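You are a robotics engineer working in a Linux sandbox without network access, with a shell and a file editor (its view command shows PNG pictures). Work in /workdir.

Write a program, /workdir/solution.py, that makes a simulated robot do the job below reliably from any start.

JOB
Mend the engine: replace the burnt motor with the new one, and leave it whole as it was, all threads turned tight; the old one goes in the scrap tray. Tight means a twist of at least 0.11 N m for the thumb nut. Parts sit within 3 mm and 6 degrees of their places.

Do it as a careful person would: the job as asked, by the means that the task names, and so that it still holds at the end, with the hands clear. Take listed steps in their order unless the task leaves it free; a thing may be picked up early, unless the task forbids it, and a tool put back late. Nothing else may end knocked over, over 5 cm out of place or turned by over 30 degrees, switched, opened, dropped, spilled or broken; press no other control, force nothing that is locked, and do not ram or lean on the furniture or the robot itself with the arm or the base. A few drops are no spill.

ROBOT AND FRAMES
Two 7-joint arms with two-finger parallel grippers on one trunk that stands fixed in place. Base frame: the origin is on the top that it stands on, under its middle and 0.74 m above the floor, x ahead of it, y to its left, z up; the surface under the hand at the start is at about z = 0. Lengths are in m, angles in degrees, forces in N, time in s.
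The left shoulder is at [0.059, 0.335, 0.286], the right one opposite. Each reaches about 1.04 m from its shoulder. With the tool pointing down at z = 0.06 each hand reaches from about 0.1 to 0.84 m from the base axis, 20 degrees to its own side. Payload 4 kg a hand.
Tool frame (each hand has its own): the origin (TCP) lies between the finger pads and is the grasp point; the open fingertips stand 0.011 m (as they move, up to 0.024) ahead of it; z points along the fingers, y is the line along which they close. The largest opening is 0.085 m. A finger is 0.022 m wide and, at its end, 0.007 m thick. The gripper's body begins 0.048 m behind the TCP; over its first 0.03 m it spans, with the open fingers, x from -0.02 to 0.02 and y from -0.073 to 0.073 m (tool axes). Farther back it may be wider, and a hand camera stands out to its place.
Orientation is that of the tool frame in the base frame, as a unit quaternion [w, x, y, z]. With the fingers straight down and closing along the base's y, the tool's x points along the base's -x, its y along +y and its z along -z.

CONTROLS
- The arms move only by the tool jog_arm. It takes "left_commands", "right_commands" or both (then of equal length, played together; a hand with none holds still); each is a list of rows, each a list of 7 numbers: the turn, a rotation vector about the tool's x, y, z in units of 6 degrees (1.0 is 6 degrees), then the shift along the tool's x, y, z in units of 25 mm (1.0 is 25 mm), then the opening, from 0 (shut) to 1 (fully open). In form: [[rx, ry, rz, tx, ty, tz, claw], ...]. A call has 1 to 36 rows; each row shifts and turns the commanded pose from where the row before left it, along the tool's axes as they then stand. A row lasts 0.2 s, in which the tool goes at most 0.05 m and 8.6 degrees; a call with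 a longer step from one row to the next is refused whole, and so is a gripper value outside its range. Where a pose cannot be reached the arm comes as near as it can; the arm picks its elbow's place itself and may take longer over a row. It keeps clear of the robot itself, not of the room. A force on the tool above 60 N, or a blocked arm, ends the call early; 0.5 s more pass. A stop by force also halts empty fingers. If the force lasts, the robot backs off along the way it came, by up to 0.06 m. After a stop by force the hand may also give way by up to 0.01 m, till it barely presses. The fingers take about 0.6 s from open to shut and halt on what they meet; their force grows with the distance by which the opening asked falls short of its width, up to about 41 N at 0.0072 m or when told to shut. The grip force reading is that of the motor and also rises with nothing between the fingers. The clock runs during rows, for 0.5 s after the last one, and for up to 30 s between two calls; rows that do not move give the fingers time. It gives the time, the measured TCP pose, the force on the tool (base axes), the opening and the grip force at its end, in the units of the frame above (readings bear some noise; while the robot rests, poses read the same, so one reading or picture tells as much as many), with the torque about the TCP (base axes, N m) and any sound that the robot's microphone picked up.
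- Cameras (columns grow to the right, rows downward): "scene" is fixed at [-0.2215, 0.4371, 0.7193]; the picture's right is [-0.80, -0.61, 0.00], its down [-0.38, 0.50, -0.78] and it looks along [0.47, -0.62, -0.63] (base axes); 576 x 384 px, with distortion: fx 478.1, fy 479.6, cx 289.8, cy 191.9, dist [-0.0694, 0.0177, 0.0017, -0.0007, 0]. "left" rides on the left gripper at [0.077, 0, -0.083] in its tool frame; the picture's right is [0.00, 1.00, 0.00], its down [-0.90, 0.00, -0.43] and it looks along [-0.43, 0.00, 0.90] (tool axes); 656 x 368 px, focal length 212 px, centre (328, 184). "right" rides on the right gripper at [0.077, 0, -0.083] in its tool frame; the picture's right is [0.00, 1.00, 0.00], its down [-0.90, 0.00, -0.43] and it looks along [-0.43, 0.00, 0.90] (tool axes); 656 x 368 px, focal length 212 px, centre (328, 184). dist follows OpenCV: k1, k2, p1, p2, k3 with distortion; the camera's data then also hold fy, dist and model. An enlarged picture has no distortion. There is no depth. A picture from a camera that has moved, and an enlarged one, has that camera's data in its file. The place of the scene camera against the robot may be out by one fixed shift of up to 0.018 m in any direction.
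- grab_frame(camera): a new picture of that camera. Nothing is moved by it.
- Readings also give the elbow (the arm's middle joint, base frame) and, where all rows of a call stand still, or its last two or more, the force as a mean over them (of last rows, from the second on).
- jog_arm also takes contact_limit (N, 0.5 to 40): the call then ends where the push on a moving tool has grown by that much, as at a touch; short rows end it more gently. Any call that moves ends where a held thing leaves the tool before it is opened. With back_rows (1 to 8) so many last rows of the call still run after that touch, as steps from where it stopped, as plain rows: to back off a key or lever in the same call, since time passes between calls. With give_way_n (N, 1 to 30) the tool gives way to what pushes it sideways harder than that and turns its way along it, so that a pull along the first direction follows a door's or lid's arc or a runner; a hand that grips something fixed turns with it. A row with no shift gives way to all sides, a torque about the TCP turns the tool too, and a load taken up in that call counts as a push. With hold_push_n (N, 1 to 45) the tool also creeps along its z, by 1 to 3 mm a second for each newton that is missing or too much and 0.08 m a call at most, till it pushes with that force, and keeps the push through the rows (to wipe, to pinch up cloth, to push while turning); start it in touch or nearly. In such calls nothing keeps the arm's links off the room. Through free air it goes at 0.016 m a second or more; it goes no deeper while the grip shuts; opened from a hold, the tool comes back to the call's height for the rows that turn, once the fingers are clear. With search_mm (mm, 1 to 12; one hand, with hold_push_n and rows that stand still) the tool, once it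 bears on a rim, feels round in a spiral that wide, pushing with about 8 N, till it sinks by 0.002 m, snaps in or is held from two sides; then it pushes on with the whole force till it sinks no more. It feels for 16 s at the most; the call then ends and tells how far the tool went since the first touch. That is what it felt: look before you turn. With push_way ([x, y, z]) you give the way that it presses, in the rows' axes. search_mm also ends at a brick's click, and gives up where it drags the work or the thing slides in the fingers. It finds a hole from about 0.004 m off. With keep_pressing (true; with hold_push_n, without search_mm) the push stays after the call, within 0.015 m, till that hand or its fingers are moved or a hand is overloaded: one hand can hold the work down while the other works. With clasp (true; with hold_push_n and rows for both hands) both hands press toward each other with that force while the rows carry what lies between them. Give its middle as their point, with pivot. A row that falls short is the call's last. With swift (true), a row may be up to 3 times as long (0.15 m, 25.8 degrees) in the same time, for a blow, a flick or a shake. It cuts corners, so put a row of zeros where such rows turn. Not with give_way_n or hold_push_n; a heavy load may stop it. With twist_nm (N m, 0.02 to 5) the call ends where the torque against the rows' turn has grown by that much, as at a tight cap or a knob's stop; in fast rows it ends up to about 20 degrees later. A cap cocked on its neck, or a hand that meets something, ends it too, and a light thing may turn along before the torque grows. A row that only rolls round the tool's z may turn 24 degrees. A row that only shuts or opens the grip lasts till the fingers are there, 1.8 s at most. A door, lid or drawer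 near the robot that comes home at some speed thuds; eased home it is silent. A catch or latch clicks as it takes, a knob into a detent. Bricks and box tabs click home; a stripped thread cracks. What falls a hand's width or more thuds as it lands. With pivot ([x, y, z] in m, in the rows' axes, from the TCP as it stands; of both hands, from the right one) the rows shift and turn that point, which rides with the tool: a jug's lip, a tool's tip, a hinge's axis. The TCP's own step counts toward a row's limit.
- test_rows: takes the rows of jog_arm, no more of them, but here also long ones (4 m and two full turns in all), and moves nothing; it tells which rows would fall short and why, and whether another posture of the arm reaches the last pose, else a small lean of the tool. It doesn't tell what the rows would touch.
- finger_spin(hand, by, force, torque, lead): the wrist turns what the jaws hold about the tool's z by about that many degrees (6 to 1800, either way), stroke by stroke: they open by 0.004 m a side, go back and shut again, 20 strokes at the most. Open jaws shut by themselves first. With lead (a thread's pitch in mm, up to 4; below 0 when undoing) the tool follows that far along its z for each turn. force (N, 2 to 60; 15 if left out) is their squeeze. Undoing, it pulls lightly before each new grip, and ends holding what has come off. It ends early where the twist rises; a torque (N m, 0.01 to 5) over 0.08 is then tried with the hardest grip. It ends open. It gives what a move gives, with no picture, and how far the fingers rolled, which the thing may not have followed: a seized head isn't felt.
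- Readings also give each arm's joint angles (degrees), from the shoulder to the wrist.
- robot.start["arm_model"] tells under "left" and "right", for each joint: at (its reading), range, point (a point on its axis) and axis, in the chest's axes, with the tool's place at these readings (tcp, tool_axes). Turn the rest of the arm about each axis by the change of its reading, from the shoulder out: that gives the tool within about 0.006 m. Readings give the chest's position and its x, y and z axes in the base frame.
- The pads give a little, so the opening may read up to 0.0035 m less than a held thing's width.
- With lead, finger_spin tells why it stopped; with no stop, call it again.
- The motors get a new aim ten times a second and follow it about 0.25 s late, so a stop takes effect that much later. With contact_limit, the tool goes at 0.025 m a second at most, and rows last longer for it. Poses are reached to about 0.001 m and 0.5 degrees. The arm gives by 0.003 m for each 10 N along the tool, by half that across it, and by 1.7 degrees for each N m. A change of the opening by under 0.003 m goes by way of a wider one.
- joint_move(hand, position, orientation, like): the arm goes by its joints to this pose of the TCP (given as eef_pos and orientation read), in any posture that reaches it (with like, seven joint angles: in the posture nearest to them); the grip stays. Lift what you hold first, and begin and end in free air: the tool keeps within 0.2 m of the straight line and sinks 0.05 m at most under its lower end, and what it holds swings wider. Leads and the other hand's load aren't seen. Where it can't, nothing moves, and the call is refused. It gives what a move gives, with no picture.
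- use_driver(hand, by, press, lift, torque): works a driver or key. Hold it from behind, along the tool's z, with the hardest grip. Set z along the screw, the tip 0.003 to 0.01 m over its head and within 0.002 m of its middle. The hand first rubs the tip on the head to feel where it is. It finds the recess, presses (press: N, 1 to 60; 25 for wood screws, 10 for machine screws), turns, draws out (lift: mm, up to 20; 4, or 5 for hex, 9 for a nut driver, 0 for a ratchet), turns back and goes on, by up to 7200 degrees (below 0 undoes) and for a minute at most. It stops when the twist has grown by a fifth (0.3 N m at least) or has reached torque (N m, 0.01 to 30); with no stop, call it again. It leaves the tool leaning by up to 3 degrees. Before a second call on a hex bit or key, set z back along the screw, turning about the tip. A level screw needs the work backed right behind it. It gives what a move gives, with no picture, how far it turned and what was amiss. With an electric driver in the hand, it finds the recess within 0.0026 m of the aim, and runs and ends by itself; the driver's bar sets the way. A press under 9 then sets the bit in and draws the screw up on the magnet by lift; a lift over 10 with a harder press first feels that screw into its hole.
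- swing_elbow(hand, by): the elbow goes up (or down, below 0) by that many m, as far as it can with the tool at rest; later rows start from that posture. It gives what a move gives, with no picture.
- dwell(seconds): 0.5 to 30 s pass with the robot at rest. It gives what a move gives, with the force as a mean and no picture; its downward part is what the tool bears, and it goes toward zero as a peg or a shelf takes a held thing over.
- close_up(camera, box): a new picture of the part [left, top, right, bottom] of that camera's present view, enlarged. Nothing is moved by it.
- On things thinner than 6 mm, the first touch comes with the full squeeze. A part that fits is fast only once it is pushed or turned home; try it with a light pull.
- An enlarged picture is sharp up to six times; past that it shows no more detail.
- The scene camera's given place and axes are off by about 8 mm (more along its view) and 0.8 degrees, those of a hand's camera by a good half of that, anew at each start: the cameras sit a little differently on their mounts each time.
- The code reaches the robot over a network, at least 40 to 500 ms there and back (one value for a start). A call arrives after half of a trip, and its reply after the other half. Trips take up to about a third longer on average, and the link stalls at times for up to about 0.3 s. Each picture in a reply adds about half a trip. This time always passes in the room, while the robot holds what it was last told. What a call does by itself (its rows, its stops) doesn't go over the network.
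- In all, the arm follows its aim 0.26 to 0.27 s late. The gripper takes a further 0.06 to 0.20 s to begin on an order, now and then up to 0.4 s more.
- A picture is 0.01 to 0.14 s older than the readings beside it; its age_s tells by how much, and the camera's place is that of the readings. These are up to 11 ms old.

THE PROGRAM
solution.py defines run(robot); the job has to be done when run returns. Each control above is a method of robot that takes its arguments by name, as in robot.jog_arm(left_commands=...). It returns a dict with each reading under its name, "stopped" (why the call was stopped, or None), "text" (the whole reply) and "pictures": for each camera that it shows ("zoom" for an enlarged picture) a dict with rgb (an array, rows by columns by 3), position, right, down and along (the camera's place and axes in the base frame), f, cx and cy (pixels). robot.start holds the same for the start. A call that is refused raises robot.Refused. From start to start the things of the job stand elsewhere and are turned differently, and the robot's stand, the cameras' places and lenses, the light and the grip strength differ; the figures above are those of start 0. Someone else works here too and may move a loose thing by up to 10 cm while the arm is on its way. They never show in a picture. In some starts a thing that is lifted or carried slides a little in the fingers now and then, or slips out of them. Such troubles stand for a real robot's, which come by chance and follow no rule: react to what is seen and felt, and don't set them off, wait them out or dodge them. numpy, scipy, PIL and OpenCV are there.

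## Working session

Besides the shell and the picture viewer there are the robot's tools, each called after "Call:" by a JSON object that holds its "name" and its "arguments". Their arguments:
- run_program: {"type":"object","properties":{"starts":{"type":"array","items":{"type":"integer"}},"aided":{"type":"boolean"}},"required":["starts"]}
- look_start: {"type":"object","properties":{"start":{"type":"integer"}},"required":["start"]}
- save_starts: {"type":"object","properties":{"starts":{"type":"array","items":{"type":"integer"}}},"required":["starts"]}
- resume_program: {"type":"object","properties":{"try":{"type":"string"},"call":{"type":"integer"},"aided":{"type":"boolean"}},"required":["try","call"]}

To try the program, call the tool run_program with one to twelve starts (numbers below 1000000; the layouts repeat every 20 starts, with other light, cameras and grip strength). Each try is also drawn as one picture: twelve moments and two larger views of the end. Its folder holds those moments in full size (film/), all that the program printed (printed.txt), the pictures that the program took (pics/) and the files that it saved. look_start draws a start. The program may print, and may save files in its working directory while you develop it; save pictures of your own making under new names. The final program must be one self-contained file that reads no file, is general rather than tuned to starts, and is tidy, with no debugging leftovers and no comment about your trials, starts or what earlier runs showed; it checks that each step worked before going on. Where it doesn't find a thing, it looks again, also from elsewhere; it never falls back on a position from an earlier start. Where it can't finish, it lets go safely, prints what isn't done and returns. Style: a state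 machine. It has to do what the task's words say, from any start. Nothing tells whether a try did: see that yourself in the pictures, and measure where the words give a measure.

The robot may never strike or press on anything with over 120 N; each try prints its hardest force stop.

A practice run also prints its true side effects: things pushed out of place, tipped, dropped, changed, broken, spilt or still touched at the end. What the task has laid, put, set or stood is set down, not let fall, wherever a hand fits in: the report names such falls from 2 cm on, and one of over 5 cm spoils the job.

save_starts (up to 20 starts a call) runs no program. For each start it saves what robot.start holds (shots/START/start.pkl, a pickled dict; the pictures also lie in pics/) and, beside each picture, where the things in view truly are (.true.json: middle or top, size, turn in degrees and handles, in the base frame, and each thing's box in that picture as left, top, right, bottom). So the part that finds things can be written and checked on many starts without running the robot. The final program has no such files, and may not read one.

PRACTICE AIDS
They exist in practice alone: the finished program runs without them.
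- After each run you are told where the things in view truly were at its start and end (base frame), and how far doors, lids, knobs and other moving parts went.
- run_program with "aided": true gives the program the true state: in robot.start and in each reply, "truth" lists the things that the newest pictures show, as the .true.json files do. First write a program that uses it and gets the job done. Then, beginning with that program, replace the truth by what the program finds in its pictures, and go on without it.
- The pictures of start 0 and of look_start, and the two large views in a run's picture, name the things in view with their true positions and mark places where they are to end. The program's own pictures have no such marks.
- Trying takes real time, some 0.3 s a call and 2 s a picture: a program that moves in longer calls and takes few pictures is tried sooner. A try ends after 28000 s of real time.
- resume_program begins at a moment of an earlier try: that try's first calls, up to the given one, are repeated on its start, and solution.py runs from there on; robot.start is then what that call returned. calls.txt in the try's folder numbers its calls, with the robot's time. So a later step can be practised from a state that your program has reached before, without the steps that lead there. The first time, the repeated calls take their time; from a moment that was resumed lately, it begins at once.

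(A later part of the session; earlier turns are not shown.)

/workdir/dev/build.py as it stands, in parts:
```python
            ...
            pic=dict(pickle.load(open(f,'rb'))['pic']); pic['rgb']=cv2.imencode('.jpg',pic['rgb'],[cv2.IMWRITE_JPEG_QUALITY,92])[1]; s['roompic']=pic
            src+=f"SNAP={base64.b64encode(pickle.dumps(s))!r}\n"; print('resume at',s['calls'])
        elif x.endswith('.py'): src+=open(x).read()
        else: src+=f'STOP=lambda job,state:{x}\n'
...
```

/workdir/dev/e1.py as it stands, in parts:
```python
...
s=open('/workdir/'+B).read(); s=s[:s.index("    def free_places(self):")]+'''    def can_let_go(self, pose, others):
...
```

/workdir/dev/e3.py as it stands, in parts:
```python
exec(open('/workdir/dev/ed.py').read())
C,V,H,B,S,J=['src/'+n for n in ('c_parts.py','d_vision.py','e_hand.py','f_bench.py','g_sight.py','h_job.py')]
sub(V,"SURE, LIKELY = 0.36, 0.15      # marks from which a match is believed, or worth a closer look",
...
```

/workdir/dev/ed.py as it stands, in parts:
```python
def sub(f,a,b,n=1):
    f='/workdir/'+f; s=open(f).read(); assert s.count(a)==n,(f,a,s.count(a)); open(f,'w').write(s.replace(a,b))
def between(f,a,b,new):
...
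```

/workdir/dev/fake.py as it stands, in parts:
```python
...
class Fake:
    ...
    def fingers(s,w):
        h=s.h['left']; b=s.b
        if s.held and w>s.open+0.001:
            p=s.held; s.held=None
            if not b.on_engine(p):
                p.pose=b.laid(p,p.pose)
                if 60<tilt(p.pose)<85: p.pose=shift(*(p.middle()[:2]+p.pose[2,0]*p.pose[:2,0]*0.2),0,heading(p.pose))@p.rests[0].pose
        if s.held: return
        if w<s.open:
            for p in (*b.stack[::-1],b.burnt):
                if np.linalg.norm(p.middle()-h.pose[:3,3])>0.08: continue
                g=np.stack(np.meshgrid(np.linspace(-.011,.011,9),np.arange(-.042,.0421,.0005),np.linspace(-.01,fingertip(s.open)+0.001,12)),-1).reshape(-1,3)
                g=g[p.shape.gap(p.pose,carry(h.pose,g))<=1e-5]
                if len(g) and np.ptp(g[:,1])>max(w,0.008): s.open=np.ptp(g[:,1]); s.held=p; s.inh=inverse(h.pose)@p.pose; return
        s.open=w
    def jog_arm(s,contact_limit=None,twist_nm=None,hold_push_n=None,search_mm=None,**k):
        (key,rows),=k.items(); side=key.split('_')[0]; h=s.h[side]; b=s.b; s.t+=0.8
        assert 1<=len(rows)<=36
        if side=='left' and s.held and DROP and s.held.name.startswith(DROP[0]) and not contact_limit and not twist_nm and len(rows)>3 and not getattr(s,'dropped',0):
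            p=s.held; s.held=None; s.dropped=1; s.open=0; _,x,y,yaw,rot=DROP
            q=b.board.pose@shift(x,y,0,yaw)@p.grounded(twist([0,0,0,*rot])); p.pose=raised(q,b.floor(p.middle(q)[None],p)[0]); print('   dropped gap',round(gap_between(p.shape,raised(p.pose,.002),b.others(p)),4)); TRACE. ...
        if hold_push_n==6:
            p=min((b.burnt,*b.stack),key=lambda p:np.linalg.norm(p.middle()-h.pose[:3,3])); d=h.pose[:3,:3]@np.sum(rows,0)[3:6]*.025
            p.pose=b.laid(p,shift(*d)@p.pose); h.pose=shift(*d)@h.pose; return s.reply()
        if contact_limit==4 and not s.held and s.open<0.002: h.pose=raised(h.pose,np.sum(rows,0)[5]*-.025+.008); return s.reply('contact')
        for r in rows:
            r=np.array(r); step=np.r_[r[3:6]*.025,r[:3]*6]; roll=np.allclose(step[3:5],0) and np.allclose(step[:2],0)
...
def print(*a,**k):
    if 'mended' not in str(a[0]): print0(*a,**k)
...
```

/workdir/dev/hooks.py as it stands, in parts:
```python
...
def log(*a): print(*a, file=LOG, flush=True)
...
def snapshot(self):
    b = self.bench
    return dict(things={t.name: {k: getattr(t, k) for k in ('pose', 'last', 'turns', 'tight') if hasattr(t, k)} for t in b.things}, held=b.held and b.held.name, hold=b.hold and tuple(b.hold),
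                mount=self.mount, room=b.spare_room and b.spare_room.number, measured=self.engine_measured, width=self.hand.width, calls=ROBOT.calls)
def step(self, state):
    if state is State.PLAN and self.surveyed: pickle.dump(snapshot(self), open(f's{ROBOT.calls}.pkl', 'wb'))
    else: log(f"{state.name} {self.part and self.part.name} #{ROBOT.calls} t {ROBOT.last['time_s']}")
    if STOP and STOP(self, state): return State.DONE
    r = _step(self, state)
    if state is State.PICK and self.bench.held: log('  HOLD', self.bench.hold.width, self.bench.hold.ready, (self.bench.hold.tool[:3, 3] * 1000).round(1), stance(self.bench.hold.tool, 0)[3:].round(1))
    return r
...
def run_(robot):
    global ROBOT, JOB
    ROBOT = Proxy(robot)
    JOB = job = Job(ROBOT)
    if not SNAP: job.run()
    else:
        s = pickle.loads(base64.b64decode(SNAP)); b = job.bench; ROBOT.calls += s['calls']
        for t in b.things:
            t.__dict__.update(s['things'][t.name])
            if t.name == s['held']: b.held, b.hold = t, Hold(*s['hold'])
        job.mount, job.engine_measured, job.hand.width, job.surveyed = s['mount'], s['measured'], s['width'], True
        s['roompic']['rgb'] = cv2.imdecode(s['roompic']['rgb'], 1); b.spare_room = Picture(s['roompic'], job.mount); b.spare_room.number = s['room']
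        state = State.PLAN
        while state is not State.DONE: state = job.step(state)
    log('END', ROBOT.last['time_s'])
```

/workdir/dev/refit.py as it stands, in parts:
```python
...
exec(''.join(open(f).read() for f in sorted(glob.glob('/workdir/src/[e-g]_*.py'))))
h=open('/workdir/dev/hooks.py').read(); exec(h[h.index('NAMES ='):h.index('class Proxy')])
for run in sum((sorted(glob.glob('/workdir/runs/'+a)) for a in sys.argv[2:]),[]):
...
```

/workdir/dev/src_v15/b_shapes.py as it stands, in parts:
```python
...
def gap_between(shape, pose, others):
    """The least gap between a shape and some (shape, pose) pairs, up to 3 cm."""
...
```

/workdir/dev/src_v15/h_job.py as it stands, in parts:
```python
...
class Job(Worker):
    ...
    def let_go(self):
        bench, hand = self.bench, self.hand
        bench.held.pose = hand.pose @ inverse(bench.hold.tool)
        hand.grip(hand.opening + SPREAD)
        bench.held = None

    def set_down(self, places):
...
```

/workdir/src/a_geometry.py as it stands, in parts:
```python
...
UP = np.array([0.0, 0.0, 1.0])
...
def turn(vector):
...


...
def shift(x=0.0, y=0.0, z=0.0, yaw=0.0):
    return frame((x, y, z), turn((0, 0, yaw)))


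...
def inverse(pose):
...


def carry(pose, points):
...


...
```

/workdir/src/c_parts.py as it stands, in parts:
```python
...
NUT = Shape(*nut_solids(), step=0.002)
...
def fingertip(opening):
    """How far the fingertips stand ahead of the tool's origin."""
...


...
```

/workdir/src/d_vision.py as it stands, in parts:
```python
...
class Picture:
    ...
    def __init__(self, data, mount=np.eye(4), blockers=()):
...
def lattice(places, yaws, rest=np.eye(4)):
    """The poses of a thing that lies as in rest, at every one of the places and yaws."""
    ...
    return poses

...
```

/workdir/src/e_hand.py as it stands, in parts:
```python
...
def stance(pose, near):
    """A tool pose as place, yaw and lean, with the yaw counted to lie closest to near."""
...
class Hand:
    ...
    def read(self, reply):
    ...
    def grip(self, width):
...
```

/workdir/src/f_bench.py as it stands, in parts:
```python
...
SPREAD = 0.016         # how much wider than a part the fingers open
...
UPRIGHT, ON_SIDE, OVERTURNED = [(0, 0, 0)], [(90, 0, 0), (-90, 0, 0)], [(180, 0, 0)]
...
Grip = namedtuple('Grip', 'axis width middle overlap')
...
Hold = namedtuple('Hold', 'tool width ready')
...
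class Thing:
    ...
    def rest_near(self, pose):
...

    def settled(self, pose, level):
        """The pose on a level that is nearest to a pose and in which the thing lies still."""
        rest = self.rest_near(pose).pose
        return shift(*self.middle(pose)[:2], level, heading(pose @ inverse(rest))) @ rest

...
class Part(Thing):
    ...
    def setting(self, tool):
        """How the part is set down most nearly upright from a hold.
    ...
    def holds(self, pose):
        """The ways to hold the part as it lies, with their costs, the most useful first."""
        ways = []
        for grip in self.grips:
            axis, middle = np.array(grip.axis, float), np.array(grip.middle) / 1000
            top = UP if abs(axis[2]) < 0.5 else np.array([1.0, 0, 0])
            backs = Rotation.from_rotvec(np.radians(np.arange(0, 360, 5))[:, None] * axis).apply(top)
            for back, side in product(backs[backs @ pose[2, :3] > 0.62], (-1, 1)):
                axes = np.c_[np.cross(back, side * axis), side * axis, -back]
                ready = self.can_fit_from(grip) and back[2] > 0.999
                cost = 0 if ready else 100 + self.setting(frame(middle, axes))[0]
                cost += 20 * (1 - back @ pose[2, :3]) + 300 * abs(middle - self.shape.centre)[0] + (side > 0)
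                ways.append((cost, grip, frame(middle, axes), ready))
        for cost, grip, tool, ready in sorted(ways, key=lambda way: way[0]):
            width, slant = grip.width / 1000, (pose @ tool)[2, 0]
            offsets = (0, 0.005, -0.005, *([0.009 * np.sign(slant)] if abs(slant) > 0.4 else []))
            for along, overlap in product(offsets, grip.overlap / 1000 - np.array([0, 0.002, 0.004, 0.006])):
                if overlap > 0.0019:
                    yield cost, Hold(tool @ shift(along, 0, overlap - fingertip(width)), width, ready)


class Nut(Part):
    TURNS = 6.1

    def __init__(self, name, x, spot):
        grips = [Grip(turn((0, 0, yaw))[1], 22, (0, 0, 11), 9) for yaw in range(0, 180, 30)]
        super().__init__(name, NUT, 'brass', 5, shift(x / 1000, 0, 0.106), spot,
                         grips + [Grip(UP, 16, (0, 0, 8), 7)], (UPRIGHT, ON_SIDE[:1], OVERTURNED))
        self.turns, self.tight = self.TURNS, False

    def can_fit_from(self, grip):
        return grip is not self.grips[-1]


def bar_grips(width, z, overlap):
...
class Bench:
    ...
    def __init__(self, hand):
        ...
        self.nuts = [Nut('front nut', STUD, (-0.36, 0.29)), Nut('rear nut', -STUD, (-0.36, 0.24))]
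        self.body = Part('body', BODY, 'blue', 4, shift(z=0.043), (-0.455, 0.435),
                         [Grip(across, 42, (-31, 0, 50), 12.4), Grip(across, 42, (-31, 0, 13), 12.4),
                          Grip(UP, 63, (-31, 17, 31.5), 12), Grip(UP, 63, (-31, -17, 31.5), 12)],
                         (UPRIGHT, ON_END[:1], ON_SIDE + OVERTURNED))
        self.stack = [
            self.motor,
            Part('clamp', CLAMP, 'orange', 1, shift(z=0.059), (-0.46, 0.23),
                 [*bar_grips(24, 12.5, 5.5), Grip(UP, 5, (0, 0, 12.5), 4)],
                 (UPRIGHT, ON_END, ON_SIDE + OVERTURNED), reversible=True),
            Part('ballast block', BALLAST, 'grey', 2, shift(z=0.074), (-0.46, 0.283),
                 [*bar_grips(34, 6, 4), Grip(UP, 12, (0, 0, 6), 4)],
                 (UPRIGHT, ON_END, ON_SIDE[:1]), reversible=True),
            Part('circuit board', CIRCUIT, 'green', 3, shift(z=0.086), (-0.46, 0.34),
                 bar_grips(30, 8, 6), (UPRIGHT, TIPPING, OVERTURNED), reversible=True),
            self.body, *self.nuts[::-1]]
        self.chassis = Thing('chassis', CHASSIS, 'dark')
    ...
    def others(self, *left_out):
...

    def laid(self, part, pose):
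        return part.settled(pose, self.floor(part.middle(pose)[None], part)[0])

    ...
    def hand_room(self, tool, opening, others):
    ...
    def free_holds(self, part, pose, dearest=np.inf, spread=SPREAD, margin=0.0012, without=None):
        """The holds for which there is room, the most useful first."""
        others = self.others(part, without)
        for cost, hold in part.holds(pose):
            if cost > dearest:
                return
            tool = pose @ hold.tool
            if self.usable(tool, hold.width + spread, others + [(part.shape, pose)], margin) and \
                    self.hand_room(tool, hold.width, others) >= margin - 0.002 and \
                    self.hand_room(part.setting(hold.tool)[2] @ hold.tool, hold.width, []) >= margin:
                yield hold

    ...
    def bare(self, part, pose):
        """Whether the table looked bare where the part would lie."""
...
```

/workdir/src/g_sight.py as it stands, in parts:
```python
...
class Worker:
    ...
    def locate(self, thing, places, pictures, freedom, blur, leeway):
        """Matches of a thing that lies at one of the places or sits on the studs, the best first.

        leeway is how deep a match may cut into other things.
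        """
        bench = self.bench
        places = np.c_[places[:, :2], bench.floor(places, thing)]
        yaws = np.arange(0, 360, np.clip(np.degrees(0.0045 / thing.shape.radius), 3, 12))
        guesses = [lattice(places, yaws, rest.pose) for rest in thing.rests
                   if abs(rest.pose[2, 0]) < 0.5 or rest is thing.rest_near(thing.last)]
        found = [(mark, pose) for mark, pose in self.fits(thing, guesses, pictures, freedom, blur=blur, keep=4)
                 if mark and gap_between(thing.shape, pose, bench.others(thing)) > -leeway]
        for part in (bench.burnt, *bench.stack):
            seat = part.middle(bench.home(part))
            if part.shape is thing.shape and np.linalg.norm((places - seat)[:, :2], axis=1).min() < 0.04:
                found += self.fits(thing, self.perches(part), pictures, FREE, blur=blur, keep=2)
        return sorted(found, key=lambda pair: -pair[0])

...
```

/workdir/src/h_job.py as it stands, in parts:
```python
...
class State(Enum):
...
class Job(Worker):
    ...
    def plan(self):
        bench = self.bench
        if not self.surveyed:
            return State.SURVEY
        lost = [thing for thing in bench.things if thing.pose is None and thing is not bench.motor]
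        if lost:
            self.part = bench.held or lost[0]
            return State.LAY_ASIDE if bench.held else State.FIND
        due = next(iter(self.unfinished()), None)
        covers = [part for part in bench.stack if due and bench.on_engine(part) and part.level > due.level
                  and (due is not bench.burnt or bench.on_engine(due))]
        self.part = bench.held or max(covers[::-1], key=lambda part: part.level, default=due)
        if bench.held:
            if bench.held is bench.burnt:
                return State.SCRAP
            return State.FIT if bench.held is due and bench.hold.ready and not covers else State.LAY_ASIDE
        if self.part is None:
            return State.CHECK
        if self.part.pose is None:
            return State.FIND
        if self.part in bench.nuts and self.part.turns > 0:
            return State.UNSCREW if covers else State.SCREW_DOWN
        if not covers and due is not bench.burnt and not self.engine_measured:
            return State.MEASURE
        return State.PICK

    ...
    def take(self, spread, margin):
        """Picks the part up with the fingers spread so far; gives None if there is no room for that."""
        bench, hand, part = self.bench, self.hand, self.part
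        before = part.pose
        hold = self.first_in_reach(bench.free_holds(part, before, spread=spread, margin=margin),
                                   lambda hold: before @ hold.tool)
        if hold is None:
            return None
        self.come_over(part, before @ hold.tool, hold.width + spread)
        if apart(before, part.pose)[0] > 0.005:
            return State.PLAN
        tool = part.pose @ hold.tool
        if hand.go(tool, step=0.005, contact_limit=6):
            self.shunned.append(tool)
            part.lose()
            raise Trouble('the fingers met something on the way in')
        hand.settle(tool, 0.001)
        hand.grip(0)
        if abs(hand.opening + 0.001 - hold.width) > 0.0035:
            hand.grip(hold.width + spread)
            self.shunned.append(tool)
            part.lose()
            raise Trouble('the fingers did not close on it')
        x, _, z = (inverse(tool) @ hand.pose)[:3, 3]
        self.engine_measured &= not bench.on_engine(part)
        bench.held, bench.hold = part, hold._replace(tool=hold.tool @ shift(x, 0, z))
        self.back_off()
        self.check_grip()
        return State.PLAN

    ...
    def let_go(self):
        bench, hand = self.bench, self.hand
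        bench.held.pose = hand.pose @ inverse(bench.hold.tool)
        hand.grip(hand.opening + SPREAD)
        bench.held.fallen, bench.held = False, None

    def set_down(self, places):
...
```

```bash
cd /workdir; export OMP_NUM_THREADS=1; (timeout 570 python3 dev/fake.py "(12,'body',-.3,.2,20,(90,0,0))" "(12,'body',-.3,.2,200,(90,0,0))" "(0,'body',-.35,.25,100,(-90,0,0))" "(9,'body',-.06,.085,0,(-90,0,0))" "(9,'body',-.06,.085,0,(90,0,0))" "(0,'body',-.35,.25,60,(180,0,0))" "(0,'body',-.03,.067,0,(0,0,0))" "(0,'ball',-.03,.056,0,(0,0,0))" "(9,'clamp',-.03,.051,0,(0,0,0))" "(9,'circ',-.03,.054,0,(0,0,0))" > dev/o1.txt 2>&1 & timeout 570 python3 dev/fake.py "(12,'rear',-.3,.2,20,(180,0,0))" "(0,'front',-.05,.05,20,(180,0,0))" "(0,'front',-.05,.05,0,(90,0,0))" "(9,'rear',-.05,.05,70,(90,0,0))" "(9,'clamp',-.3,.2,70,(90,0,0))" "(9,'clamp',-.3,.2,70,(180,0,0))" "(0,'circ',-.3,.2,30,(180,0,0))" "(0,'ball',-.3,.2,30,(90,0,0))" "(0,'burnt',.15,0,30,(90,0,0))" "(0,'burnt',.15,.035,0,(180,0,0))" "(0,'new',-.05,.052,0,(180,0,0))" > dev/o2.txt 2>&1; wait); cat dev/o1.txt dev/o2.txt | cut -c1-250
```

```text
   dropped gap -0.0386
LAY_ASIDE, body: the hand did not get there (left the tool)
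(12,'body',-.3,.2,20,(90,0,0)) robot 775 cpu 20 pics 78 hits {('load', 'body')} [] True PIC:bod DROP LAY:bod REC:bod FIN:bod PIC:bod LAY:bod PIC:bod LAY:bod PIC:bod FIT:bod MEA:bod
   dropped gap -0.0356
LAY_ASIDE, body: the hand did not get there (left the tool)
(12,'body',-.3,.2,200,(90,0,0)) robot 775 cpu 21 pics 78 hits {('load', 'body')} [] True PIC:bod DROP LAY:bod REC:bod FIN:bod PIC:bod LAY:bod PIC:bod LAY:bod PIC:bod FIT:bod MEA:bod
   dropped gap -0.007
LAY_ASIDE, body: the hand did not get there (left the tool)
(0,'body',-.35,.25,100,(-90,0,0)) robot 759 cpu 23 pics 78 hits {('load', 'body')} [] True PIC:bod DROP LAY:bod REC:bod FIN:bod PIC:bod LAY:bod PIC:bod LAY:bod PIC:bod FIT:bod MEA:bod
   dropped gap -0.005
LAY_ASIDE, body: the hand did not get there (left the tool)
  PICK body -> PLAN cpu 4.6 robot 10 hand [  0.256  -0.016   0.096 -90.    -20.     -0.   ] (0.063, False)
(9,'body',-.06,.085,0,(-90,0,0)) robot 784 cpu 25 pics 77 hits {('load', 'body')} [] True PIC:bod DROP LAY:bod REC:bod FIN:bod PIC:bod LAY:bod PIC:bod LAY:bod PIC:bod LAY:bod PIC:bod FIT:bod MEA:bod
   dropped gap -0.005
LAY_ASIDE, body: the hand did not get there (left the tool)
(9,'body',-.06,.085,0,(90,0,0)) robot 759 cpu 21 pics 74 hits {('load', 'body')} [] True PIC:bod DROP LAY:bod REC:bod FIN:bod PIC:bod LAY:bod PIC:bod LAY:bod PIC:bod FIT:bod MEA:bod
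   dropped gap 0.004
LAY_ASIDE, body: the hand did not get there (left the tool)
(0,'body',-.35,.25,60,(180,0,0)) robot 762 cpu 27 pics 78 hits set() [] True PIC:bod DROP LAY:bod REC:bod FIN:bod PIC:bod LAY:bod PIC:bod LAY:bod PIC:bod FIT:bod MEA:bod
   dropped gap -0.0112
LAY_ASIDE, body: the hand did not get there (left the tool)
FIND, new motor: the new motor is not to be seen
FIND, new motor: the new motor is not to be seen
FIND, new motor: the new motor is not to be seen
FIND, new motor: the new motor is not to be seen
FIND, new motor: the new motor is not to be seen
FIND, new motor: the new motor is not to be seen
FIND, new motor: the new motor is not to be seen
FIND, new motor: the new motor is not to be seen
FIND, new motor: the new motor is not to be seen
FIND, new motor: the new motor is not to be seen
FIND, new motor: the new motor is not to be seen
FIND, new motor: the new motor is not to be seen
FIND, new motor: the new motor is not to be seen
FIND, new motor: the new motor is not to be seen
Not done: the new motor is not known to be fitted.
Not done: the clamp is not known to be fitted.
Not done: the ballast block is not known to be fitted.
Not done: the circuit board is not known to be fitted.
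Not done: the body is not known to be fitted.
Not done: the rear nut is not known to be fitted.
Not done: the front nut is not known to be fitted.
(0,'body',-.03,.067,0,(0,0,0)) robot 438 cpu 17 pics 46 hits {('range', 'new motor')} ['new motor', 'clamp', 'ballast block', 'circuit board', 'body', 'rear nut', 'front nut'] True PIC:bod DROP LAY:bod REC:bod FIN:bod
   dropped gap 0.001
LAY_ASIDE, ballast block: the hand did not get there (left the tool)
  PICK ballast block -> MAKE_ROOM cpu 5.0 robot 0 hand [  0.13    0.019   0.193 -90.      0.     -0.   ] None
  MAKE_ROOM ballast block -> PLAN cpu 19.7 robot 8 hand [  0.306   0.049   0.13  -45.     -0.      0.   ] None
(0,'ball',-.03,.056,0,(0,0,0)) robot 713 cpu 44 pics 72 hits set() [] True PIC:bal DROP LAY:bal REC:bal FIN:bal PIC:bal MAK:bal FIN:bal PIC:bal FIT:bal MEA:bal
   dropped gap 0.001
LAY_ASIDE, clamp: the hand did not get there (left the tool)
  PICK clamp -> MAKE_ROOM cpu 4.4 robot 0 hand [  0.13   -0.081   0.193 -90.      0.     -0.   ] None
  MAKE_ROOM clamp -> PLAN cpu 4.4 robot 9 hand [ 0.252 -0.072  0.133 -0.     0.    -0.   ] None
(9,'clamp',-.03,.051,0,(0,0,0)) robot 714 cpu 26 pics 72 hits set() [] True PIC:cla DROP LAY:cla REC:cla FIN:cla PIC:cla MAK:cla FIN:cla PIC:cla FIT:cla MEA:cla
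   dropped gap 0.001
LAY_ASIDE, circuit board: the hand did not get there (left the tool)
  PICK circuit board -> MAKE_ROOM cpu 6.0 robot 0 hand [  0.13   -0.081   0.193 -90.      0.     -0.   ] None
  MAKE_ROOM circuit board -> PLAN cpu 32.2 robot 9 hand [ 0.304 -0.051  0.13  -0.     0.    -0.   ] None
(9,'circ',-.03,.054,0,(0,0,0)) robot 713 cpu 54 pics 72 hits set() [] True PIC:cir DROP LAY:cir REC:cir FIN:cir PIC:cir MAK:cir FIN:cir PIC:cir FIT:cir MEA:cir
   dropped gap 0.0123
UNSCREW, rear nut: the fingers did not close on it
  LAY_ASIDE rear nut -> PLAN cpu 17.3 robot 10 hand [ 0.42   0.279  0.111 90.     0.     0.   ] None
  LAY_ASIDE rear nut -> PLAN cpu 16.5 robot 10 hand [ 0.42   0.279  0.111 90.     0.     0.   ] None
  LAY_ASIDE rear nut -> PLAN cpu 16.6 robot 10 hand [ 0.42   0.279  0.111 90.     0.     0.   ] None
  LAY_ASIDE rear nut -> PLAN cpu 16.7 robot 10 hand [ 0.42   0.279  0.111 90.     0.     0.   ] None
  LAY_ASIDE rear nut -> PLAN cpu 17.8 robot 10 hand [ 0.42   0.279  0.111 90.     0.     0.   ] None
  LAY_ASIDE rear nut -> PLAN cpu 18.7 robot 10 hand [ 0.42   0.279  0.111 90.     0.     0.   ] None
  LAY_ASIDE rear nut -> PLAN cpu 18.8 robot 10 hand [ 0.42   0.279  0.111 90.     0.     0.   ] None
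  LAY_ASIDE rear nut -> PLAN cpu 18.7 robot 10 hand [ 0.42   0.279  0.111 90.     0.     0.   ] None
  LAY_ASIDE rear nut -> PLAN cpu 18.4 robot 10 hand [ 0.42   0.279  0.111 90.     0.     0.   ] None
  LAY_ASIDE rear nut -> PLAN cpu 17.8 robot 10 hand [ 0.42   0.279  0.111 90.     0.     0.   ] None
  LAY_ASIDE rear nut -> PLAN cpu 17.7 robot 10 hand [ 0.42   0.279  0.111 90.     0.     0.   ] None
  LAY_ASIDE rear nut -> PLAN cpu 17.4 robot 10 hand [ 0.42   0.279  0.111 90.     0.     0.   ] None
  LAY_ASIDE rear nut -> PLAN cpu 15.0 robot 10 hand [ 0.42   0.279  0.111 90.     0.     0.   ] None
  LAY_ASIDE rear nut -> PLAN cpu 17.0 robot 10 hand [ 0.42   0.279  0.111 90.     0.     0.   ] None
Not done: the rear nut is not known to be fitted.
Not done: the front nut is not known to be fitted.
(12,'rear',-.3,.2,20,(180,0,0)) robot 684 cpu 261 pics 102 hits set() ['rear nut', 'front nut'] True DROP UNS:rea REC:rea FIN:rea PIC:rea LAY:rea PIC:rea LAY:rea PIC:rea LAY:rea PIC:rea LAY:rea PIC:rea LAY:rea PIC:rea LAY:rea PIC:rea LAY:rea PIC:rea 
   dropped gap 0.0011
UNSCREW, front nut: the fingers did not close on it
  PICK front nut -> PLAN cpu 9.0 robot 10 hand [  0.237   0.068   0.09  -10.      0.868   4.924] (0.022, np.False_)
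  LAY_ASIDE front nut -> PLAN cpu 16.9 robot 13 hand [  0.482   0.372   0.11  -30.      2.5     4.33 ] None
  LAY_ASIDE front nut -> PLAN cpu 14.8 robot 10 hand [ 0.47   0.379  0.111 90.     0.     0.   ] None
  LAY_ASIDE front nut -> PLAN cpu 14.9 robot 10 hand [ 0.47   0.379  0.111 90.     0.     0.   ] None
  LAY_ASIDE front nut -> PLAN cpu 15.4 robot 10 hand [ 0.47   0.379  0.111 90.     0.     0.   ] None
  LAY_ASIDE front nut -> PLAN cpu 14.1 robot 10 hand [ 0.47   0.379  0.111 90.     0.     0.   ] None
  LAY_ASIDE front nut -> PLAN cpu 14.7 robot 10 hand [ 0.47   0.379  0.111 90.     0.     0.   ] None
  LAY_ASIDE front nut -> PLAN cpu 15.0 robot 10 hand [ 0.47   0.379  0.111 90.     0.     0.   ] None
  LAY_ASIDE front nut -> PLAN cpu 14.8 robot 10 hand [ 0.47   0.379  0.111 90.     0.     0.   ] None
  LAY_ASIDE front nut -> PLAN cpu 15.1 robot 10 hand [ 0.47   0.379  0.111 90.     0.     0.   ] None
  LAY_ASIDE front nut -> PLAN cpu 14.6 robot 10 hand [ 0.47   0.379  0.111 90.     0.     0.   ] None
  LAY_ASIDE front nut -> PLAN cpu 14.6 robot 10 hand [ 0.47   0.379  0.111 90.     0.     0.   ] None
  LAY_ASIDE front nut -> PLAN cpu 15.2 robot 10 hand [ 0.47   0.379  0.111 90.     0.     0.   ] None
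  LAY_ASIDE front nut -> PLAN cpu 14.5 robot 10 hand [ 0.47   0.379  0.111 90.     0.     0.   ] None
  LAY_ASIDE front nut -> PLAN cpu 14.6 robot 10 hand [ 0.47   0.379  0.111 90.     0.     0.   ] None
Not done: the front nut is not known to be fitted.
(0,'front',-.05,.05,20,(180,0,0)) robot 781 cpu 236 pics 104 hits set() ['front nut'] True DROP UNS:fro REC:fro FIN:fro PIC:fro LAY:fro PIC:fro LAY:fro PIC:fro LAY:fro PIC:fro LAY:fro PIC:fro LAY:fro PIC:fro LAY:fro PIC:fro LAY:fro PIC:fro LAY:fro PI
   dropped gap 0.002
UNSCREW, front nut: the fingers did not close on it
The front nut binds before it is down.
(0,'front',-.05,.05,0,(90,0,0)) robot 804 cpu 22 pics 77 hits set() [] True DROP UNS:fro REC:fro FIN:fro PIC:fro LAY:fro PIC:fro LAY:fro PIC:fro FIT:fro SCR:fro UNS:fro FIT:fro SCR:fro TIG:fro MEA:fro
   dropped gap -0.0005
UNSCREW, rear nut: the fingers did not close on it
  PICK rear nut -> PLAN cpu 7.6 robot 13 hand [  0.239  -0.034   0.134 -20.      8.551  23.492] (0.016, False)
The rear nut binds before it is down.
(9,'rear',-.05,.05,70,(90,0,0)) robot 807 cpu 26 pics 77 hits set() [] True DROP UNS:rea REC:rea FIN:rea PIC:rea LAY:rea PIC:rea LAY:rea PIC:rea FIT:rea SCR:rea UNS:rea FIT:rea SCR:rea TIG:rea MEA:rea
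   dropped gap 0.0274
LAY_ASIDE, clamp: the hand did not get there (left the tool)
PICK, clamp: the fingers did not close on it
PICK, clamp: the fingers did not close on it
PICK, clamp: the fingers did not close on it
PICK, clamp: the fingers did not close on it
PICK, clamp: the fingers did not close on it
PICK, clamp: the fingers did not close on it
PICK, clamp: the fingers did not close on it
PICK, clamp: the fingers did not close on it
PICK, clamp: the fingers did not close on it
PICK, clamp: the fingers did not close on it
PICK, clamp: the fingers did not close on it
PICK, clamp: the fingers did not close on it
PICK, clamp: the fingers did not close on it
Not done: the clamp is not known to be fitted.
Not done: the ballast block is not known to be fitted.
Not done: the circuit board is not known to be fitted.
Not done: the body is not known to be fitted.
Not done: the rear nut is not known to be fitted.
Not done: the front nut is not known to be fitted.
(9,'clamp',-.3,.2,70,(90,0,0)) robot 637 cpu 20 pics 96 hits {('hand', 'clamp')} ['clamp', 'ballast block', 'circuit board', 'body', 'rear nut', 'front nut'] True PIC:cla DROP LAY:cla REC:cla FIN:cla PIC:cla REC:cla FIN:cla PIC:cla REC:cla FIN:cla PI
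```

```bash
cd /workdir; cat > dev/e4.py <<'E'
exec(open('/workdir/dev/ed.py').read())
C,V,H,B,S,J=['src/'+n for n in ('c_parts.py','d_vision.py','e_hand.py','f_bench.py','g_sight.py','h_job.py')]
sub(B,"""    def settled(self, pose, level):""","""    def likely_rests(self):
        \"\"\"The ways in which it may be found; on its end only if it was so before.\"\"\"
        return [rest for rest in self.rests if abs(rest.pose[2, 0]) < 0.5 or rest is self.rest_near(self.last)]

    def settled(self, pose, level):""")
sub(B,"""                         grips + [Grip(UP, 16, (0, 0, 8), 7)], (UPRIGHT, ON_SIDE[:1], OVERTURNED))
        self.turns, self.tight = self.TURNS, False
""","""                         grips + [Grip(UP, 16, (0, 0, 8), 7)], (UPRIGHT, on_rim, OVERTURNED))
        self.turns, self.tight = self.TURNS, False

    def likely_rests(self):
        return [*self.rests[:2], self.rests[-1]]
""")
sub(B,"""        super().__init__(name, NUT, 'brass'""","""        on_rim = [turn((0, 0, yaw))[0] * 90 for yaw in range(0, 360, 30)]
        super().__init__(name, NUT, 'brass'""")
sub(S,"""        guesses = [lattice(places, yaws, rest.pose) for rest in thing.rests
                   if abs(rest.pose[2, 0]) < 0.5 or rest is thing.rest_near(thing.last)]
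""","""        guesses = [lattice(places, yaws, rest.pose) for rest in thing.likely_rests()]
""")
sub(B,"""    def laid(self, part, pose):""","""    def astray(self, part):
        \"\"\"Whether a part has fallen to where it may hide or hinder another, or stands on its end.\"\"\"
        if part.pose is None or part is self.held:
            return False
        if not part.fallen:
            return part not in self.nuts and abs(part.pose[2, 0]) > 0.9
        return not self.bare(part, part.pose) or gap_between(part.shape, part.pose, self.others(part)) < 0.015

    def laid(self, part, pose):""")
sub(J,"""        self.part = bench.held or max(covers[::-1], key=lambda part: part.level, default=due)
""","""        stray = next(filter(bench.astray, bench.stack), None)
        self.part = bench.held or stray or max(covers[::-1], key=lambda part: part.level, default=due)
""")
sub(J,"""        if not covers and due is not bench.burnt and not self.engine_measured:""","""        if self.part is due and due is not bench.burnt and not self.engine_measured:""")
sub(J,"""        bench.held, bench.hold = part, hold._replace(tool=hold.tool @ shift(x, 0, z))
""","""        bench.held, bench.hold, part.fallen = part, hold._replace(tool=hold.tool @ shift(x, 0, z)), False
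""")
sub(J,"        bench.held.fallen, bench.held = False, None\n","        bench.held = None\n")
F='dev/fake.py'
sub(F,"and len(rows)>3 and not","and len(rows)>3 and np.abs(rows)[:,3:5].max()>.1 and not")
sub(F,"max(w,0.008)","max(w,0.003)")
sub('dev/hooks.py',"('pose', 'last', 'turns', 'tight')","('pose', 'last', 'turns', 'tight', 'fallen')")
sub('dev/hooks.py',"if state is State.PICK and self.bench.held","if state in (State.PICK, State.MAKE_ROOM) and self.bench.held")
E
python3 dev/e4.py; cat > dev/x.py <<'E'
import sys; sys.argv=['x']; __name__='m'
exec(open('/workdir/dev/fake.py').read())
R=Fake(12); b=R.b; n=b.nuts[0]
for ri in (-1,1):
  pose=b.board.pose@shift(-.36,.29)@n.rests[ri].pose; n.pose=pose; k=0; seen=set()
  for cost,hold in n.holds(pose):
    if cost>(239 if ri<0 else 149): break
    tool=pose@hold.tool; c,rest,lying=n.setting(hold.tool)
    a=(round(cost),round(stance(tool,0)[4:]@stance(tool,0)[4:])**.5//1,hold.width,round(1000*b.hand_room(tool,hold.width+SPREAD,[]),1),round(1000*b.hand_room(tool,hold.width+SPREAD,[(NUT,pose)]),1),round(1000*b.hand_room(lying@hold.tool,hold.width,[]),1))
    if a not in seen and min(a[3:])>-2.5 and k<14: print(a,(carry(inverse(hold.tool),(0,0,.011))*1000).round(1)); k+=1
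    seen.add(a)
  print('--')
E
python3 dev/x.py
```

```text
(201, 30.0, 0.022, np.float64(-2.0), np.float64(-2.0), np.float64(0.9)) [ 0.   0.  21.3]
(201, 30.0, 0.022, np.float64(-2.0), np.float64(-2.0), np.float64(1.0)) [-0.   0.  21.3]
(202, 30.0, 0.022, np.float64(-2.0), np.float64(-2.0), np.float64(0.9)) [ 0.  -0.  21.3]
(202, 30.0, 0.022, np.float64(-2.0), np.float64(-2.0), np.float64(1.0)) [ 0.   0.  21.3]
(202, 50.0, 0.022, np.float64(-2.0), np.float64(-2.0), np.float64(-2.0)) [-5.  -0.  19.3]
(202, 50.0, 0.022, np.float64(-0.7), np.float64(-0.7), np.float64(-0.4)) [-5.  -0.  21.3]
(202, 50.0, 0.022, np.float64(-0.7), np.float64(-0.7), np.float64(-0.3)) [-5.   0.  21.3]
(203, 50.0, 0.022, np.float64(-2.0), np.float64(-2.0), np.float64(-2.0)) [-5.   0.  19.3]
(203, 50.0, 0.022, np.float64(-0.7), np.float64(-0.7), np.float64(-0.4)) [-5.   0.  21.3]
(203, 50.0, 0.022, np.float64(-0.7), np.float64(-0.7), np.float64(-0.3)) [-5.   0.  21.3]
(205, 25.0, 0.022, np.float64(-1.2), np.float64(-1.2), np.float64(1.2)) [ 0.   0.  21.3]
(206, 45.0, 0.022, np.float64(-1.8), np.float64(-1.8), np.float64(-1.7)) [-5.  -0.  19.3]
(206, 45.0, 0.022, np.float64(-0.4), np.float64(-0.4), np.float64(-0.1)) [-5.   0.  21.3]
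(206, 45.0, 0.022, np.float64(2.4), np.float64(2.4), np.float64(-2.4)) [-9.   0.  21.3]
--
(105, 40.0, 0.022, np.float64(-0.5), np.float64(-0.5), np.float64(-1.9)) [ 0.   0.  17.3]
(105, 40.0, 0.022, np.float64(1.0), np.float64(1.0), np.float64(-0.6)) [ 0.   0.  19.3]
(105, 40.0, 0.022, np.float64(2.5), np.float64(2.5), np.float64(0.6)) [ 0.   0.  21.3]
(105, 40.0, 0.022, np.float64(-2.2), np.float64(-2.2), np.float64(3.2)) [-5.   0.  19.3]
(105, 40.0, 0.022, np.float64(-0.7), np.float64(-0.7), np.float64(4.5)) [-5.   0.  21.3]
(106, 45.0, 0.022, np.float64(-0.9), np.float64(-0.9), np.float64(-1.7)) [ 0.   0.  17.3]
(106, 45.0, 0.022, np.float64(0.5), np.float64(0.5), np.float64(-0.3)) [ 0.   0.  19.3]
(106, 45.0, 0.022, np.float64(1.9), np.float64(1.9), np.float64(1.1)) [ 0.   0.  21.3]
(106, 45.0, 0.022, np.float64(-1.6), np.float64(-1.6), np.float64(4.6)) [-5.   0.  21.3]
(106, 45.0, 0.022, np.float64(5.5), np.float64(5.5), np.float64(-2.4)) [ 5.   0.  21.3]
(107, 35.0, 0.022, np.float64(-0.1), np.float64(-0.1), np.float64(-1.7)) [-0.   0.  17.3]
(107, 35.0, 0.022, np.float64(1.6), np.float64(1.6), np.float64(-0.4)) [ 0.   0.  19.3]
(107, 35.0, 0.022, np.float64(3.2), np.float64(3.2), np.float64(0.8)) [ 0.   0.  21.3]
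(107, 35.0, 0.022, np.float64(-1.3), np.float64(-1.3), np.float64(3.5)) [-5.   0.  19.3]
--
```

```bash
cd /workdir; cat > dev/e5.py <<'E'
exec(open('/workdir/dev/ed.py').read())
C,V,H,B,S,J=['src/'+n for n in ('c_parts.py','d_vision.py','e_hand.py','f_bench.py','g_sight.py','h_job.py')]
between(B,"            offsets = (0, 0.005","class Nut","""            offsets = [0, 5, -5] + [7 * np.sign(slant), 9 * np.sign(slant)] * bool(abs(slant) > 0.4)
            for along, overlap in product(offsets, [*np.arange(grip.overlap, 2.5, -2)[:4], 2]):
                yield cost, Hold(tool @ shift(along / 1000, 0, overlap / 1000 - fingertip(width)), width, ready)


""")
sub(B,"self.hand_room(part.setting(hold.tool)[2] @ hold.tool, hold.width, []) >= margin:","self.hand_room(part.setting(hold.tool)[2] @ hold.tool, hold.width, []) >= -0.001:")
E
python3 dev/e5.py; export OMP_NUM_THREADS=1; (timeout 500 python3 dev/fake.py "(12,'rear',-.3,.2,20,(180,0,0))" "(0,'front',-.05,.05,20,(180,0,0))" "(0,'front',-.05,.05,0,(90,0,0))" "(9,'rear',-.05,.05,70,(90,0,0))" "(9,'clamp',-.3,.2,70,(90,0,0))" "(9,'clamp',-.3,.2,70,(180,0,0))" "(7,'body',-.03,.067,0,(0,0,0))" > dev/o1.txt 2>&1 & timeout 500 python3 dev/fake.py "(0,'circ',-.3,.2,30,(180,0,0))" "(0,'ball',-.3,.2,30,(90,0,0))" "(0,'burnt',.15,0,30,(90,0,0))" "(0,'burnt',.15,.035,0,(180,0,0))" "(0,'new',-.05,.052,0,(180,0,0))" "(7,'body',-.35,.2,30,(90,0,0))" "(7,'ball',-.3,.1,30,(0,0,0))" > dev/o2.txt 2>&1; wait); cat dev/o1.txt dev/o2.txt | grep -v "dropped gap\|left the tool\|Not done" | uniq -c | cut -c1-250 | head -60
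```

```text
      1   LAY_ASIDE rear nut -> PLAN cpu 6.9 robot 15 hand [  0.39    0.343   0.095  90.    -35.      0.   ] None
     13 PICK, clamp: the fingers did not close on it
      1 (12,'rear',-.3,.2,20,(180,0,0)) robot 658 cpu 27 pics 99 hits set() ['clamp', 'ballast block', 'circuit board', 'body', 'rear nut', 'front nut'] True UNS:rea DROP LAY:rea REC:rea FIN:rea PIC:rea LAY:rea
      1   PICK front nut -> PLAN cpu 7.8 robot 11 hand [  0.237   0.068   0.09  -10.      0.868   4.924] (0.022, np.False_)
     13 PICK, clamp: the fingers did not close on it
      1 (0,'front',-.05,.05,20,(180,0,0)) robot 637 cpu 31 pics 95 hits set() ['clamp', 'ballast block', 'circuit board', 'body', 'rear nut', 'front nut'] True UNS:fro DROP LAY:fro REC:fro FIN:fro PIC:fro LAY:fro
     13 PICK, clamp: the fingers did not close on it
      1 (0,'front',-.05,.05,0,(90,0,0)) robot 640 cpu 23 pics 95 hits set() ['clamp', 'ballast block', 'circuit board', 'body', 'rear nut', 'front nut'] True UNS:fro DROP LAY:fro REC:fro FIN:fro PIC:fro LAY:fro
      1   PICK rear nut -> PLAN cpu 10.8 robot 14 hand [   0.237   -0.034    0.136 -200.       6.84    18.794] (0.016, False)
     13 PICK, clamp: the fingers did not close on it
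      1 (9,'rear',-.05,.05,70,(90,0,0)) robot 643 cpu 29 pics 95 hits set() ['clamp', 'ballast block', 'circuit board', 'body', 'rear nut', 'front nut'] True UNS:rea DROP LAY:rea REC:rea FIN:rea PIC:rea LAY:rea
      1 (9,'clamp',-.3,.2,70,(90,0,0)) robot 789 cpu 22 pics 81 hits set() [] True PIC:cla DROP LAY:cla REC:cla FIN:cla PIC:cla LAY:cla PIC:cla LAY:cla PIC:cla LAY:cla PIC:cla FIT:cla MEA:cla
      1   LAY_ASIDE clamp -> PLAN cpu 179.8 robot 12 hand [  0.41    0.379   0.11  -90.      0.      0.   ] None
     12 PICK, clamp: the fingers did not close on it
      1 (9,'clamp',-.3,.2,70,(180,0,0)) robot 621 cpu 234 pics 95 hits set() ['clamp', 'ballast block', 'circuit board', 'body', 'rear nut', 'front nut'] True PIC:cla DROP LAY:cla REC:cla FIN:cla PIC:cla LAY:cla PIC:cla REC:cla FIN:cla PIC:cla REC:cl
     13 PICK, clamp: the fingers did not close on it
      1 (7,'body',-.03,.067,0,(0,0,0)) robot 670 cpu 26 pics 98 hits set() ['clamp', 'ballast block', 'circuit board', 'body', 'rear nut', 'front nut'] True PIC:bod DROP LAY:bod REC:bod FIN:bod PIC:bod LAY:bod
      1 (0,'circ',-.3,.2,30,(180,0,0)) robot 761 cpu 21 pics 78 hits {('hand', 'circuit board')} [] True PIC:cir DROP LAY:cir REC:cir FIN:cir PIC:cir LAY:cir FIN:cir PIC:cir FIT:cir MEA:cir
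     13 PICK, clamp: the fingers did not close on it
      1 (0,'ball',-.3,.2,30,(90,0,0)) robot 672 cpu 19 pics 102 hits set() ['clamp', 'ballast block', 'circuit board', 'body', 'rear nut', 'front nut'] True PIC:bal DROP LAY:bal REC:bal FIN:bal PIC:bal LAY:bal PIC:bal LAY:bal
     13 PICK, clamp: the fingers did not close on it
      1 (0,'burnt',.15,0,30,(90,0,0)) robot 636 cpu 19 pics 95 hits set() ['clamp', 'ballast block', 'circuit board', 'body', 'rear nut', 'front nut'] True PIC:bur DROP SCR:bur REC:bur FIN:bur PIC:bur SCR:bur
      1   PICK burnt motor -> MAKE_ROOM cpu 4.0 robot 0 hand [  0.165  -0.131   0.136 -90.      0.     -0.   ] None
     13 PICK, clamp: the fingers did not close on it
      1 (0,'burnt',.15,.035,0,(180,0,0)) robot 648 cpu 24 pics 99 hits set() ['clamp', 'ballast block', 'circuit board', 'body', 'rear nut', 'front nut'] True PIC:bur DROP SCR:bur REC:bur FIN:bur PIC:bur MAK:bur FIN:bur PIC:bur SCR:bur
     13 PICK, clamp: the fingers did not close on it
      1 (0,'new',-.05,.052,0,(180,0,0)) robot 682 cpu 22 pics 103 hits set() ['clamp', 'ballast block', 'circuit board', 'body', 'rear nut', 'front nut'] True FIN:new MEA:new PIC:new DROP FIT:new REC:new FIN:new MEA:new PIC:new LAY:new PIC:new LAY:ne
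     13 PICK, clamp: the fingers did not close on it
      1 (7,'body',-.35,.2,30,(90,0,0)) robot 676 cpu 22 pics 102 hits {('load', 'body')} ['clamp', 'ballast block', 'circuit board', 'body', 'rear nut', 'front nut'] True PIC:bod DROP LAY:bod REC:bod FIN:bod PIC:bod LAY:bod
     13 PICK, clamp: the fingers did not close on it
      1 (7,'ball',-.3,.1,30,(0,0,0)) robot 677 cpu 20 pics 101 hits {('hand', 'ballast block'), ('load', 'ballast block')} ['clamp', 'ballast block', 'circuit board', 'body', 'rear nut', 'front nut'] True PIC:bal DROP LAY:bal REC:bal FIN:bal PIC:bal 
```

```bash
cd /workdir; cat > dev/e6.py <<'E'
exec(open('/workdir/dev/ed.py').read())
C,V,H,B,S,J=['src/'+n for n in ('c_parts.py','d_vision.py','e_hand.py','f_bench.py','g_sight.py','h_job.py')]
between(B,"    def astray(self","    def laid(self","""    def astray(self, part):
        \"\"\"Whether a part lies overturned, or has fallen to where it may hide or hinder another.\"\"\"
        if part.pose is None or part is self.held:
            return False
        return part.rest_near(part.pose).steps > 0 or part.fallen and not (
            self.bare(part, part.pose) and gap_between(part.shape, part.pose, self.others(part)) > 0.015)

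""")
sub(B,"[*bar_grips(24, 12.5, 5.5), Grip(UP, 5, (0, 0, 12.5), 4)],","""[*bar_grips(24, 12.5, 5.5), Grip(UP, 5, (0, 0, 12.5), 4),
                  Grip(across, 24, (47, 0, 4), 4), Grip(across, 24, (-47, 0, 4), 4)],""")
sub(J,"if thing.pose is None and thing is not bench.motor]","if thing.pose is None]")
sub(J,"""        if self.part.pose is None:
            return State.FIND
""","")
F='dev/fake.py'
sub(F,"                g=g[p.shape.gap","                g=g[abs(g[:,1])<s.open/2+.001]; g=g[p.shape.gap")
sub('dev/build.py',"""src+=f"SNAP={base64.b64encode(pickle.dumps(s))!r}\\n"; print('resume at',s['calls'])""",
"""import re; T=[float(t) for n,t in re.findall(r'#(\\d+) (?:t )?([\\d.]+)',open(d+'/log.txt').read()) if int(n)<=s['calls']][-1]
            src+=f"SNAP=dict(SNAP or {{}}); SNAP[{T}]={base64.b64encode(pickle.dumps(s))!r}\\n"; print(d,'resume at',s['calls'],T)""")
sub('dev/hooks.py',"base64.b64decode(SNAP))","base64.b64decode(SNAP[min(SNAP, key=lambda t: abs(t - robot.start['time_s']))]))")
sub('dev/hooks.py',"            t.__dict__.update(s['things'][t.name])\n","            t.fallen = s['things'][t.name]['pose'] is None and t.name != 'new motor'; t.__dict__.update(s['things'][t.name])\n")
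E
python3 dev/e6.py; export OMP_NUM_THREADS=1; (timeout 500 python3 dev/fake.py "(12,'rear',-.3,.2,20,(180,0,0))" "(0,'front',-.05,.05,20,(180,0,0))" "(0,'front',-.05,.05,0,(90,0,0))" "(9,'rear',-.05,.05,70,(90,0,0))" "(9,'clamp',-.3,.2,70,(180,0,0))" "(7,'body',-.03,.067,0,(0,0,0))" 1 11 > dev/o1.txt 2>&1 & timeout 500 python3 dev/fake.py "(0,'circ',-.3,.2,30,(180,0,0))" "(0,'ball',-.3,.2,30,(90,0,0))" "(0,'burnt',.15,0,30,(90,0,0))" "(0,'burnt',.15,.035,0,(180,0,0))" "(0,'new',-.05,.052,0,(180,0,0))" "(7,'body',-.38,.25,30,(90,0,0))" "(7,'ball',-.3,.105,0,(0,0,0))" 2 > dev/o2.txt 2>&1; wait); cat dev/o1.txt dev/o2.txt | grep -v "dropped gap\|left the tool\|Not done" | uniq -c | cut -c1-230 | head -40
```

```text
      1   LAY_ASIDE rear nut -> PLAN cpu 7.4 robot 15 hand [  0.39    0.343   0.095  90.    -35.      0.   ] None
      1 (12,'rear',-.3,.2,20,(180,0,0)) robot 781 cpu 33 pics 78 hits set() [] True UNS:rea DROP LAY:rea REC:rea FIN:rea PIC:rea LAY:rea PIC:rea LAY:rea PIC:rea FIT:rea SCR:rea TIG:rea MEA:rea
      1   PICK front nut -> PLAN cpu 7.8 robot 11 hand [  0.237   0.068   0.09  -10.      0.868   4.924] (0.022, np.False_)
      1 (0,'front',-.05,.05,20,(180,0,0)) robot 788 cpu 36 pics 77 hits set() [] True UNS:fro DROP LAY:fro REC:fro FIN:fro PIC:fro LAY:fro PIC:fro LAY:fro PIC:fro LAY:fro PIC:fro FIT:fro SCR:fro TIG:fro MEA:fro
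      1 (0,'front',-.05,.05,0,(90,0,0)) robot 768 cpu 29 pics 74 hits set() [] True UNS:fro DROP LAY:fro REC:fro FIN:fro PIC:fro LAY:fro PIC:fro LAY:fro PIC:fro FIT:fro SCR:fro TIG:fro MEA:fro
      1   PICK rear nut -> PLAN cpu 9.9 robot 14 hand [   0.237   -0.034    0.136 -200.       6.84    18.794] (0.016, False)
      1 (9,'rear',-.05,.05,70,(90,0,0)) robot 760 cpu 30 pics 74 hits set() [] True UNS:rea DROP LAY:rea REC:rea FIN:rea PIC:rea LAY:rea PIC:rea LAY:rea PIC:rea FIT:rea SCR:rea TIG:rea MEA:rea
      1 (9,'clamp',-.3,.2,70,(180,0,0)) robot 762 cpu 22 pics 78 hits set() [] True PIC:cla DROP LAY:cla REC:cla FIN:cla PIC:cla LAY:cla PIC:cla LAY:cla PIC:cla FIT:cla MEA:cla
      1 (7,'body',-.03,.067,0,(0,0,0)) robot 763 cpu 29 pics 74 hits set() [] True PIC:bod DROP LAY:bod REC:bod FIN:bod PIC:bod LAY:bod PIC:bod FIT:bod MEA:bod
      1 1 robot 762 cpu 21 pics 73 hits set() [] True FIN:new PIC:new LAY:new PIC:new LAY:new MEA:new PIC:new FIT:new MEA:new
      1 11 robot 777 cpu 23 pics 73 hits set() [] True FIN:new PIC:new LAY:new PIC:new LAY:new MEA:new PIC:new FIT:new MEA:new
      1 (0,'circ',-.3,.2,30,(180,0,0)) robot 771 cpu 23 pics 78 hits {('hand', 'circuit board')} [] True PIC:cir DROP LAY:cir REC:cir FIN:cir PIC:cir LAY:cir FIN:cir PIC:cir FIT:cir MEA:cir
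      1 (0,'ball',-.3,.2,30,(90,0,0)) robot 773 cpu 20 pics 78 hits set() [] True PIC:bal DROP LAY:bal REC:bal FIN:bal PIC:bal LAY:bal PIC:bal LAY:bal PIC:bal FIT:bal MEA:bal
      1 (0,'burnt',.15,0,30,(90,0,0)) robot 736 cpu 20 pics 71 hits set() [] True PIC:bur DROP SCR:bur REC:bur FIN:bur PIC:bur SCR:bur
      1   PICK burnt motor -> MAKE_ROOM cpu 4.5 robot 0 hand [  0.165  -0.131   0.136 -90.      0.     -0.   ] None
      1 (0,'burnt',.15,.035,0,(180,0,0)) robot 748 cpu 26 pics 75 hits set() [] True PIC:bur DROP SCR:bur REC:bur FIN:bur PIC:bur MAK:bur FIN:bur PIC:bur SCR:bur
      1 (0,'new',-.05,.052,0,(180,0,0)) robot 783 cpu 22 pics 79 hits set() [] True FIN:new MEA:new PIC:new DROP FIT:new REC:new FIN:new MEA:new PIC:new LAY:new PIC:new LAY:new PIC:new FIT:new MEA:new
      1 (7,'body',-.38,.25,30,(90,0,0)) robot 796 cpu 26 pics 81 hits {('load', 'body')} [] True PIC:bod DROP LAY:bod REC:bod FIN:bod PIC:bod LAY:bod PIC:bod LAY:bod PIC:bod FIT:bod MEA:bod
      1 (7,'ball',-.3,.105,0,(0,0,0)) robot 762 cpu 25 pics 77 hits {('load', 'ballast block')} [] True PIC:bal DROP LAY:bal REC:bal FIN:bal PIC:bal LAY:bal PIC:bal FIT:bal MEA:bal
      1 2 robot 738 cpu 22 pics 70 hits set() [] True FIN:new PIC:new LAY:new MEA:new PIC:new FIT:new MEA:new
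```

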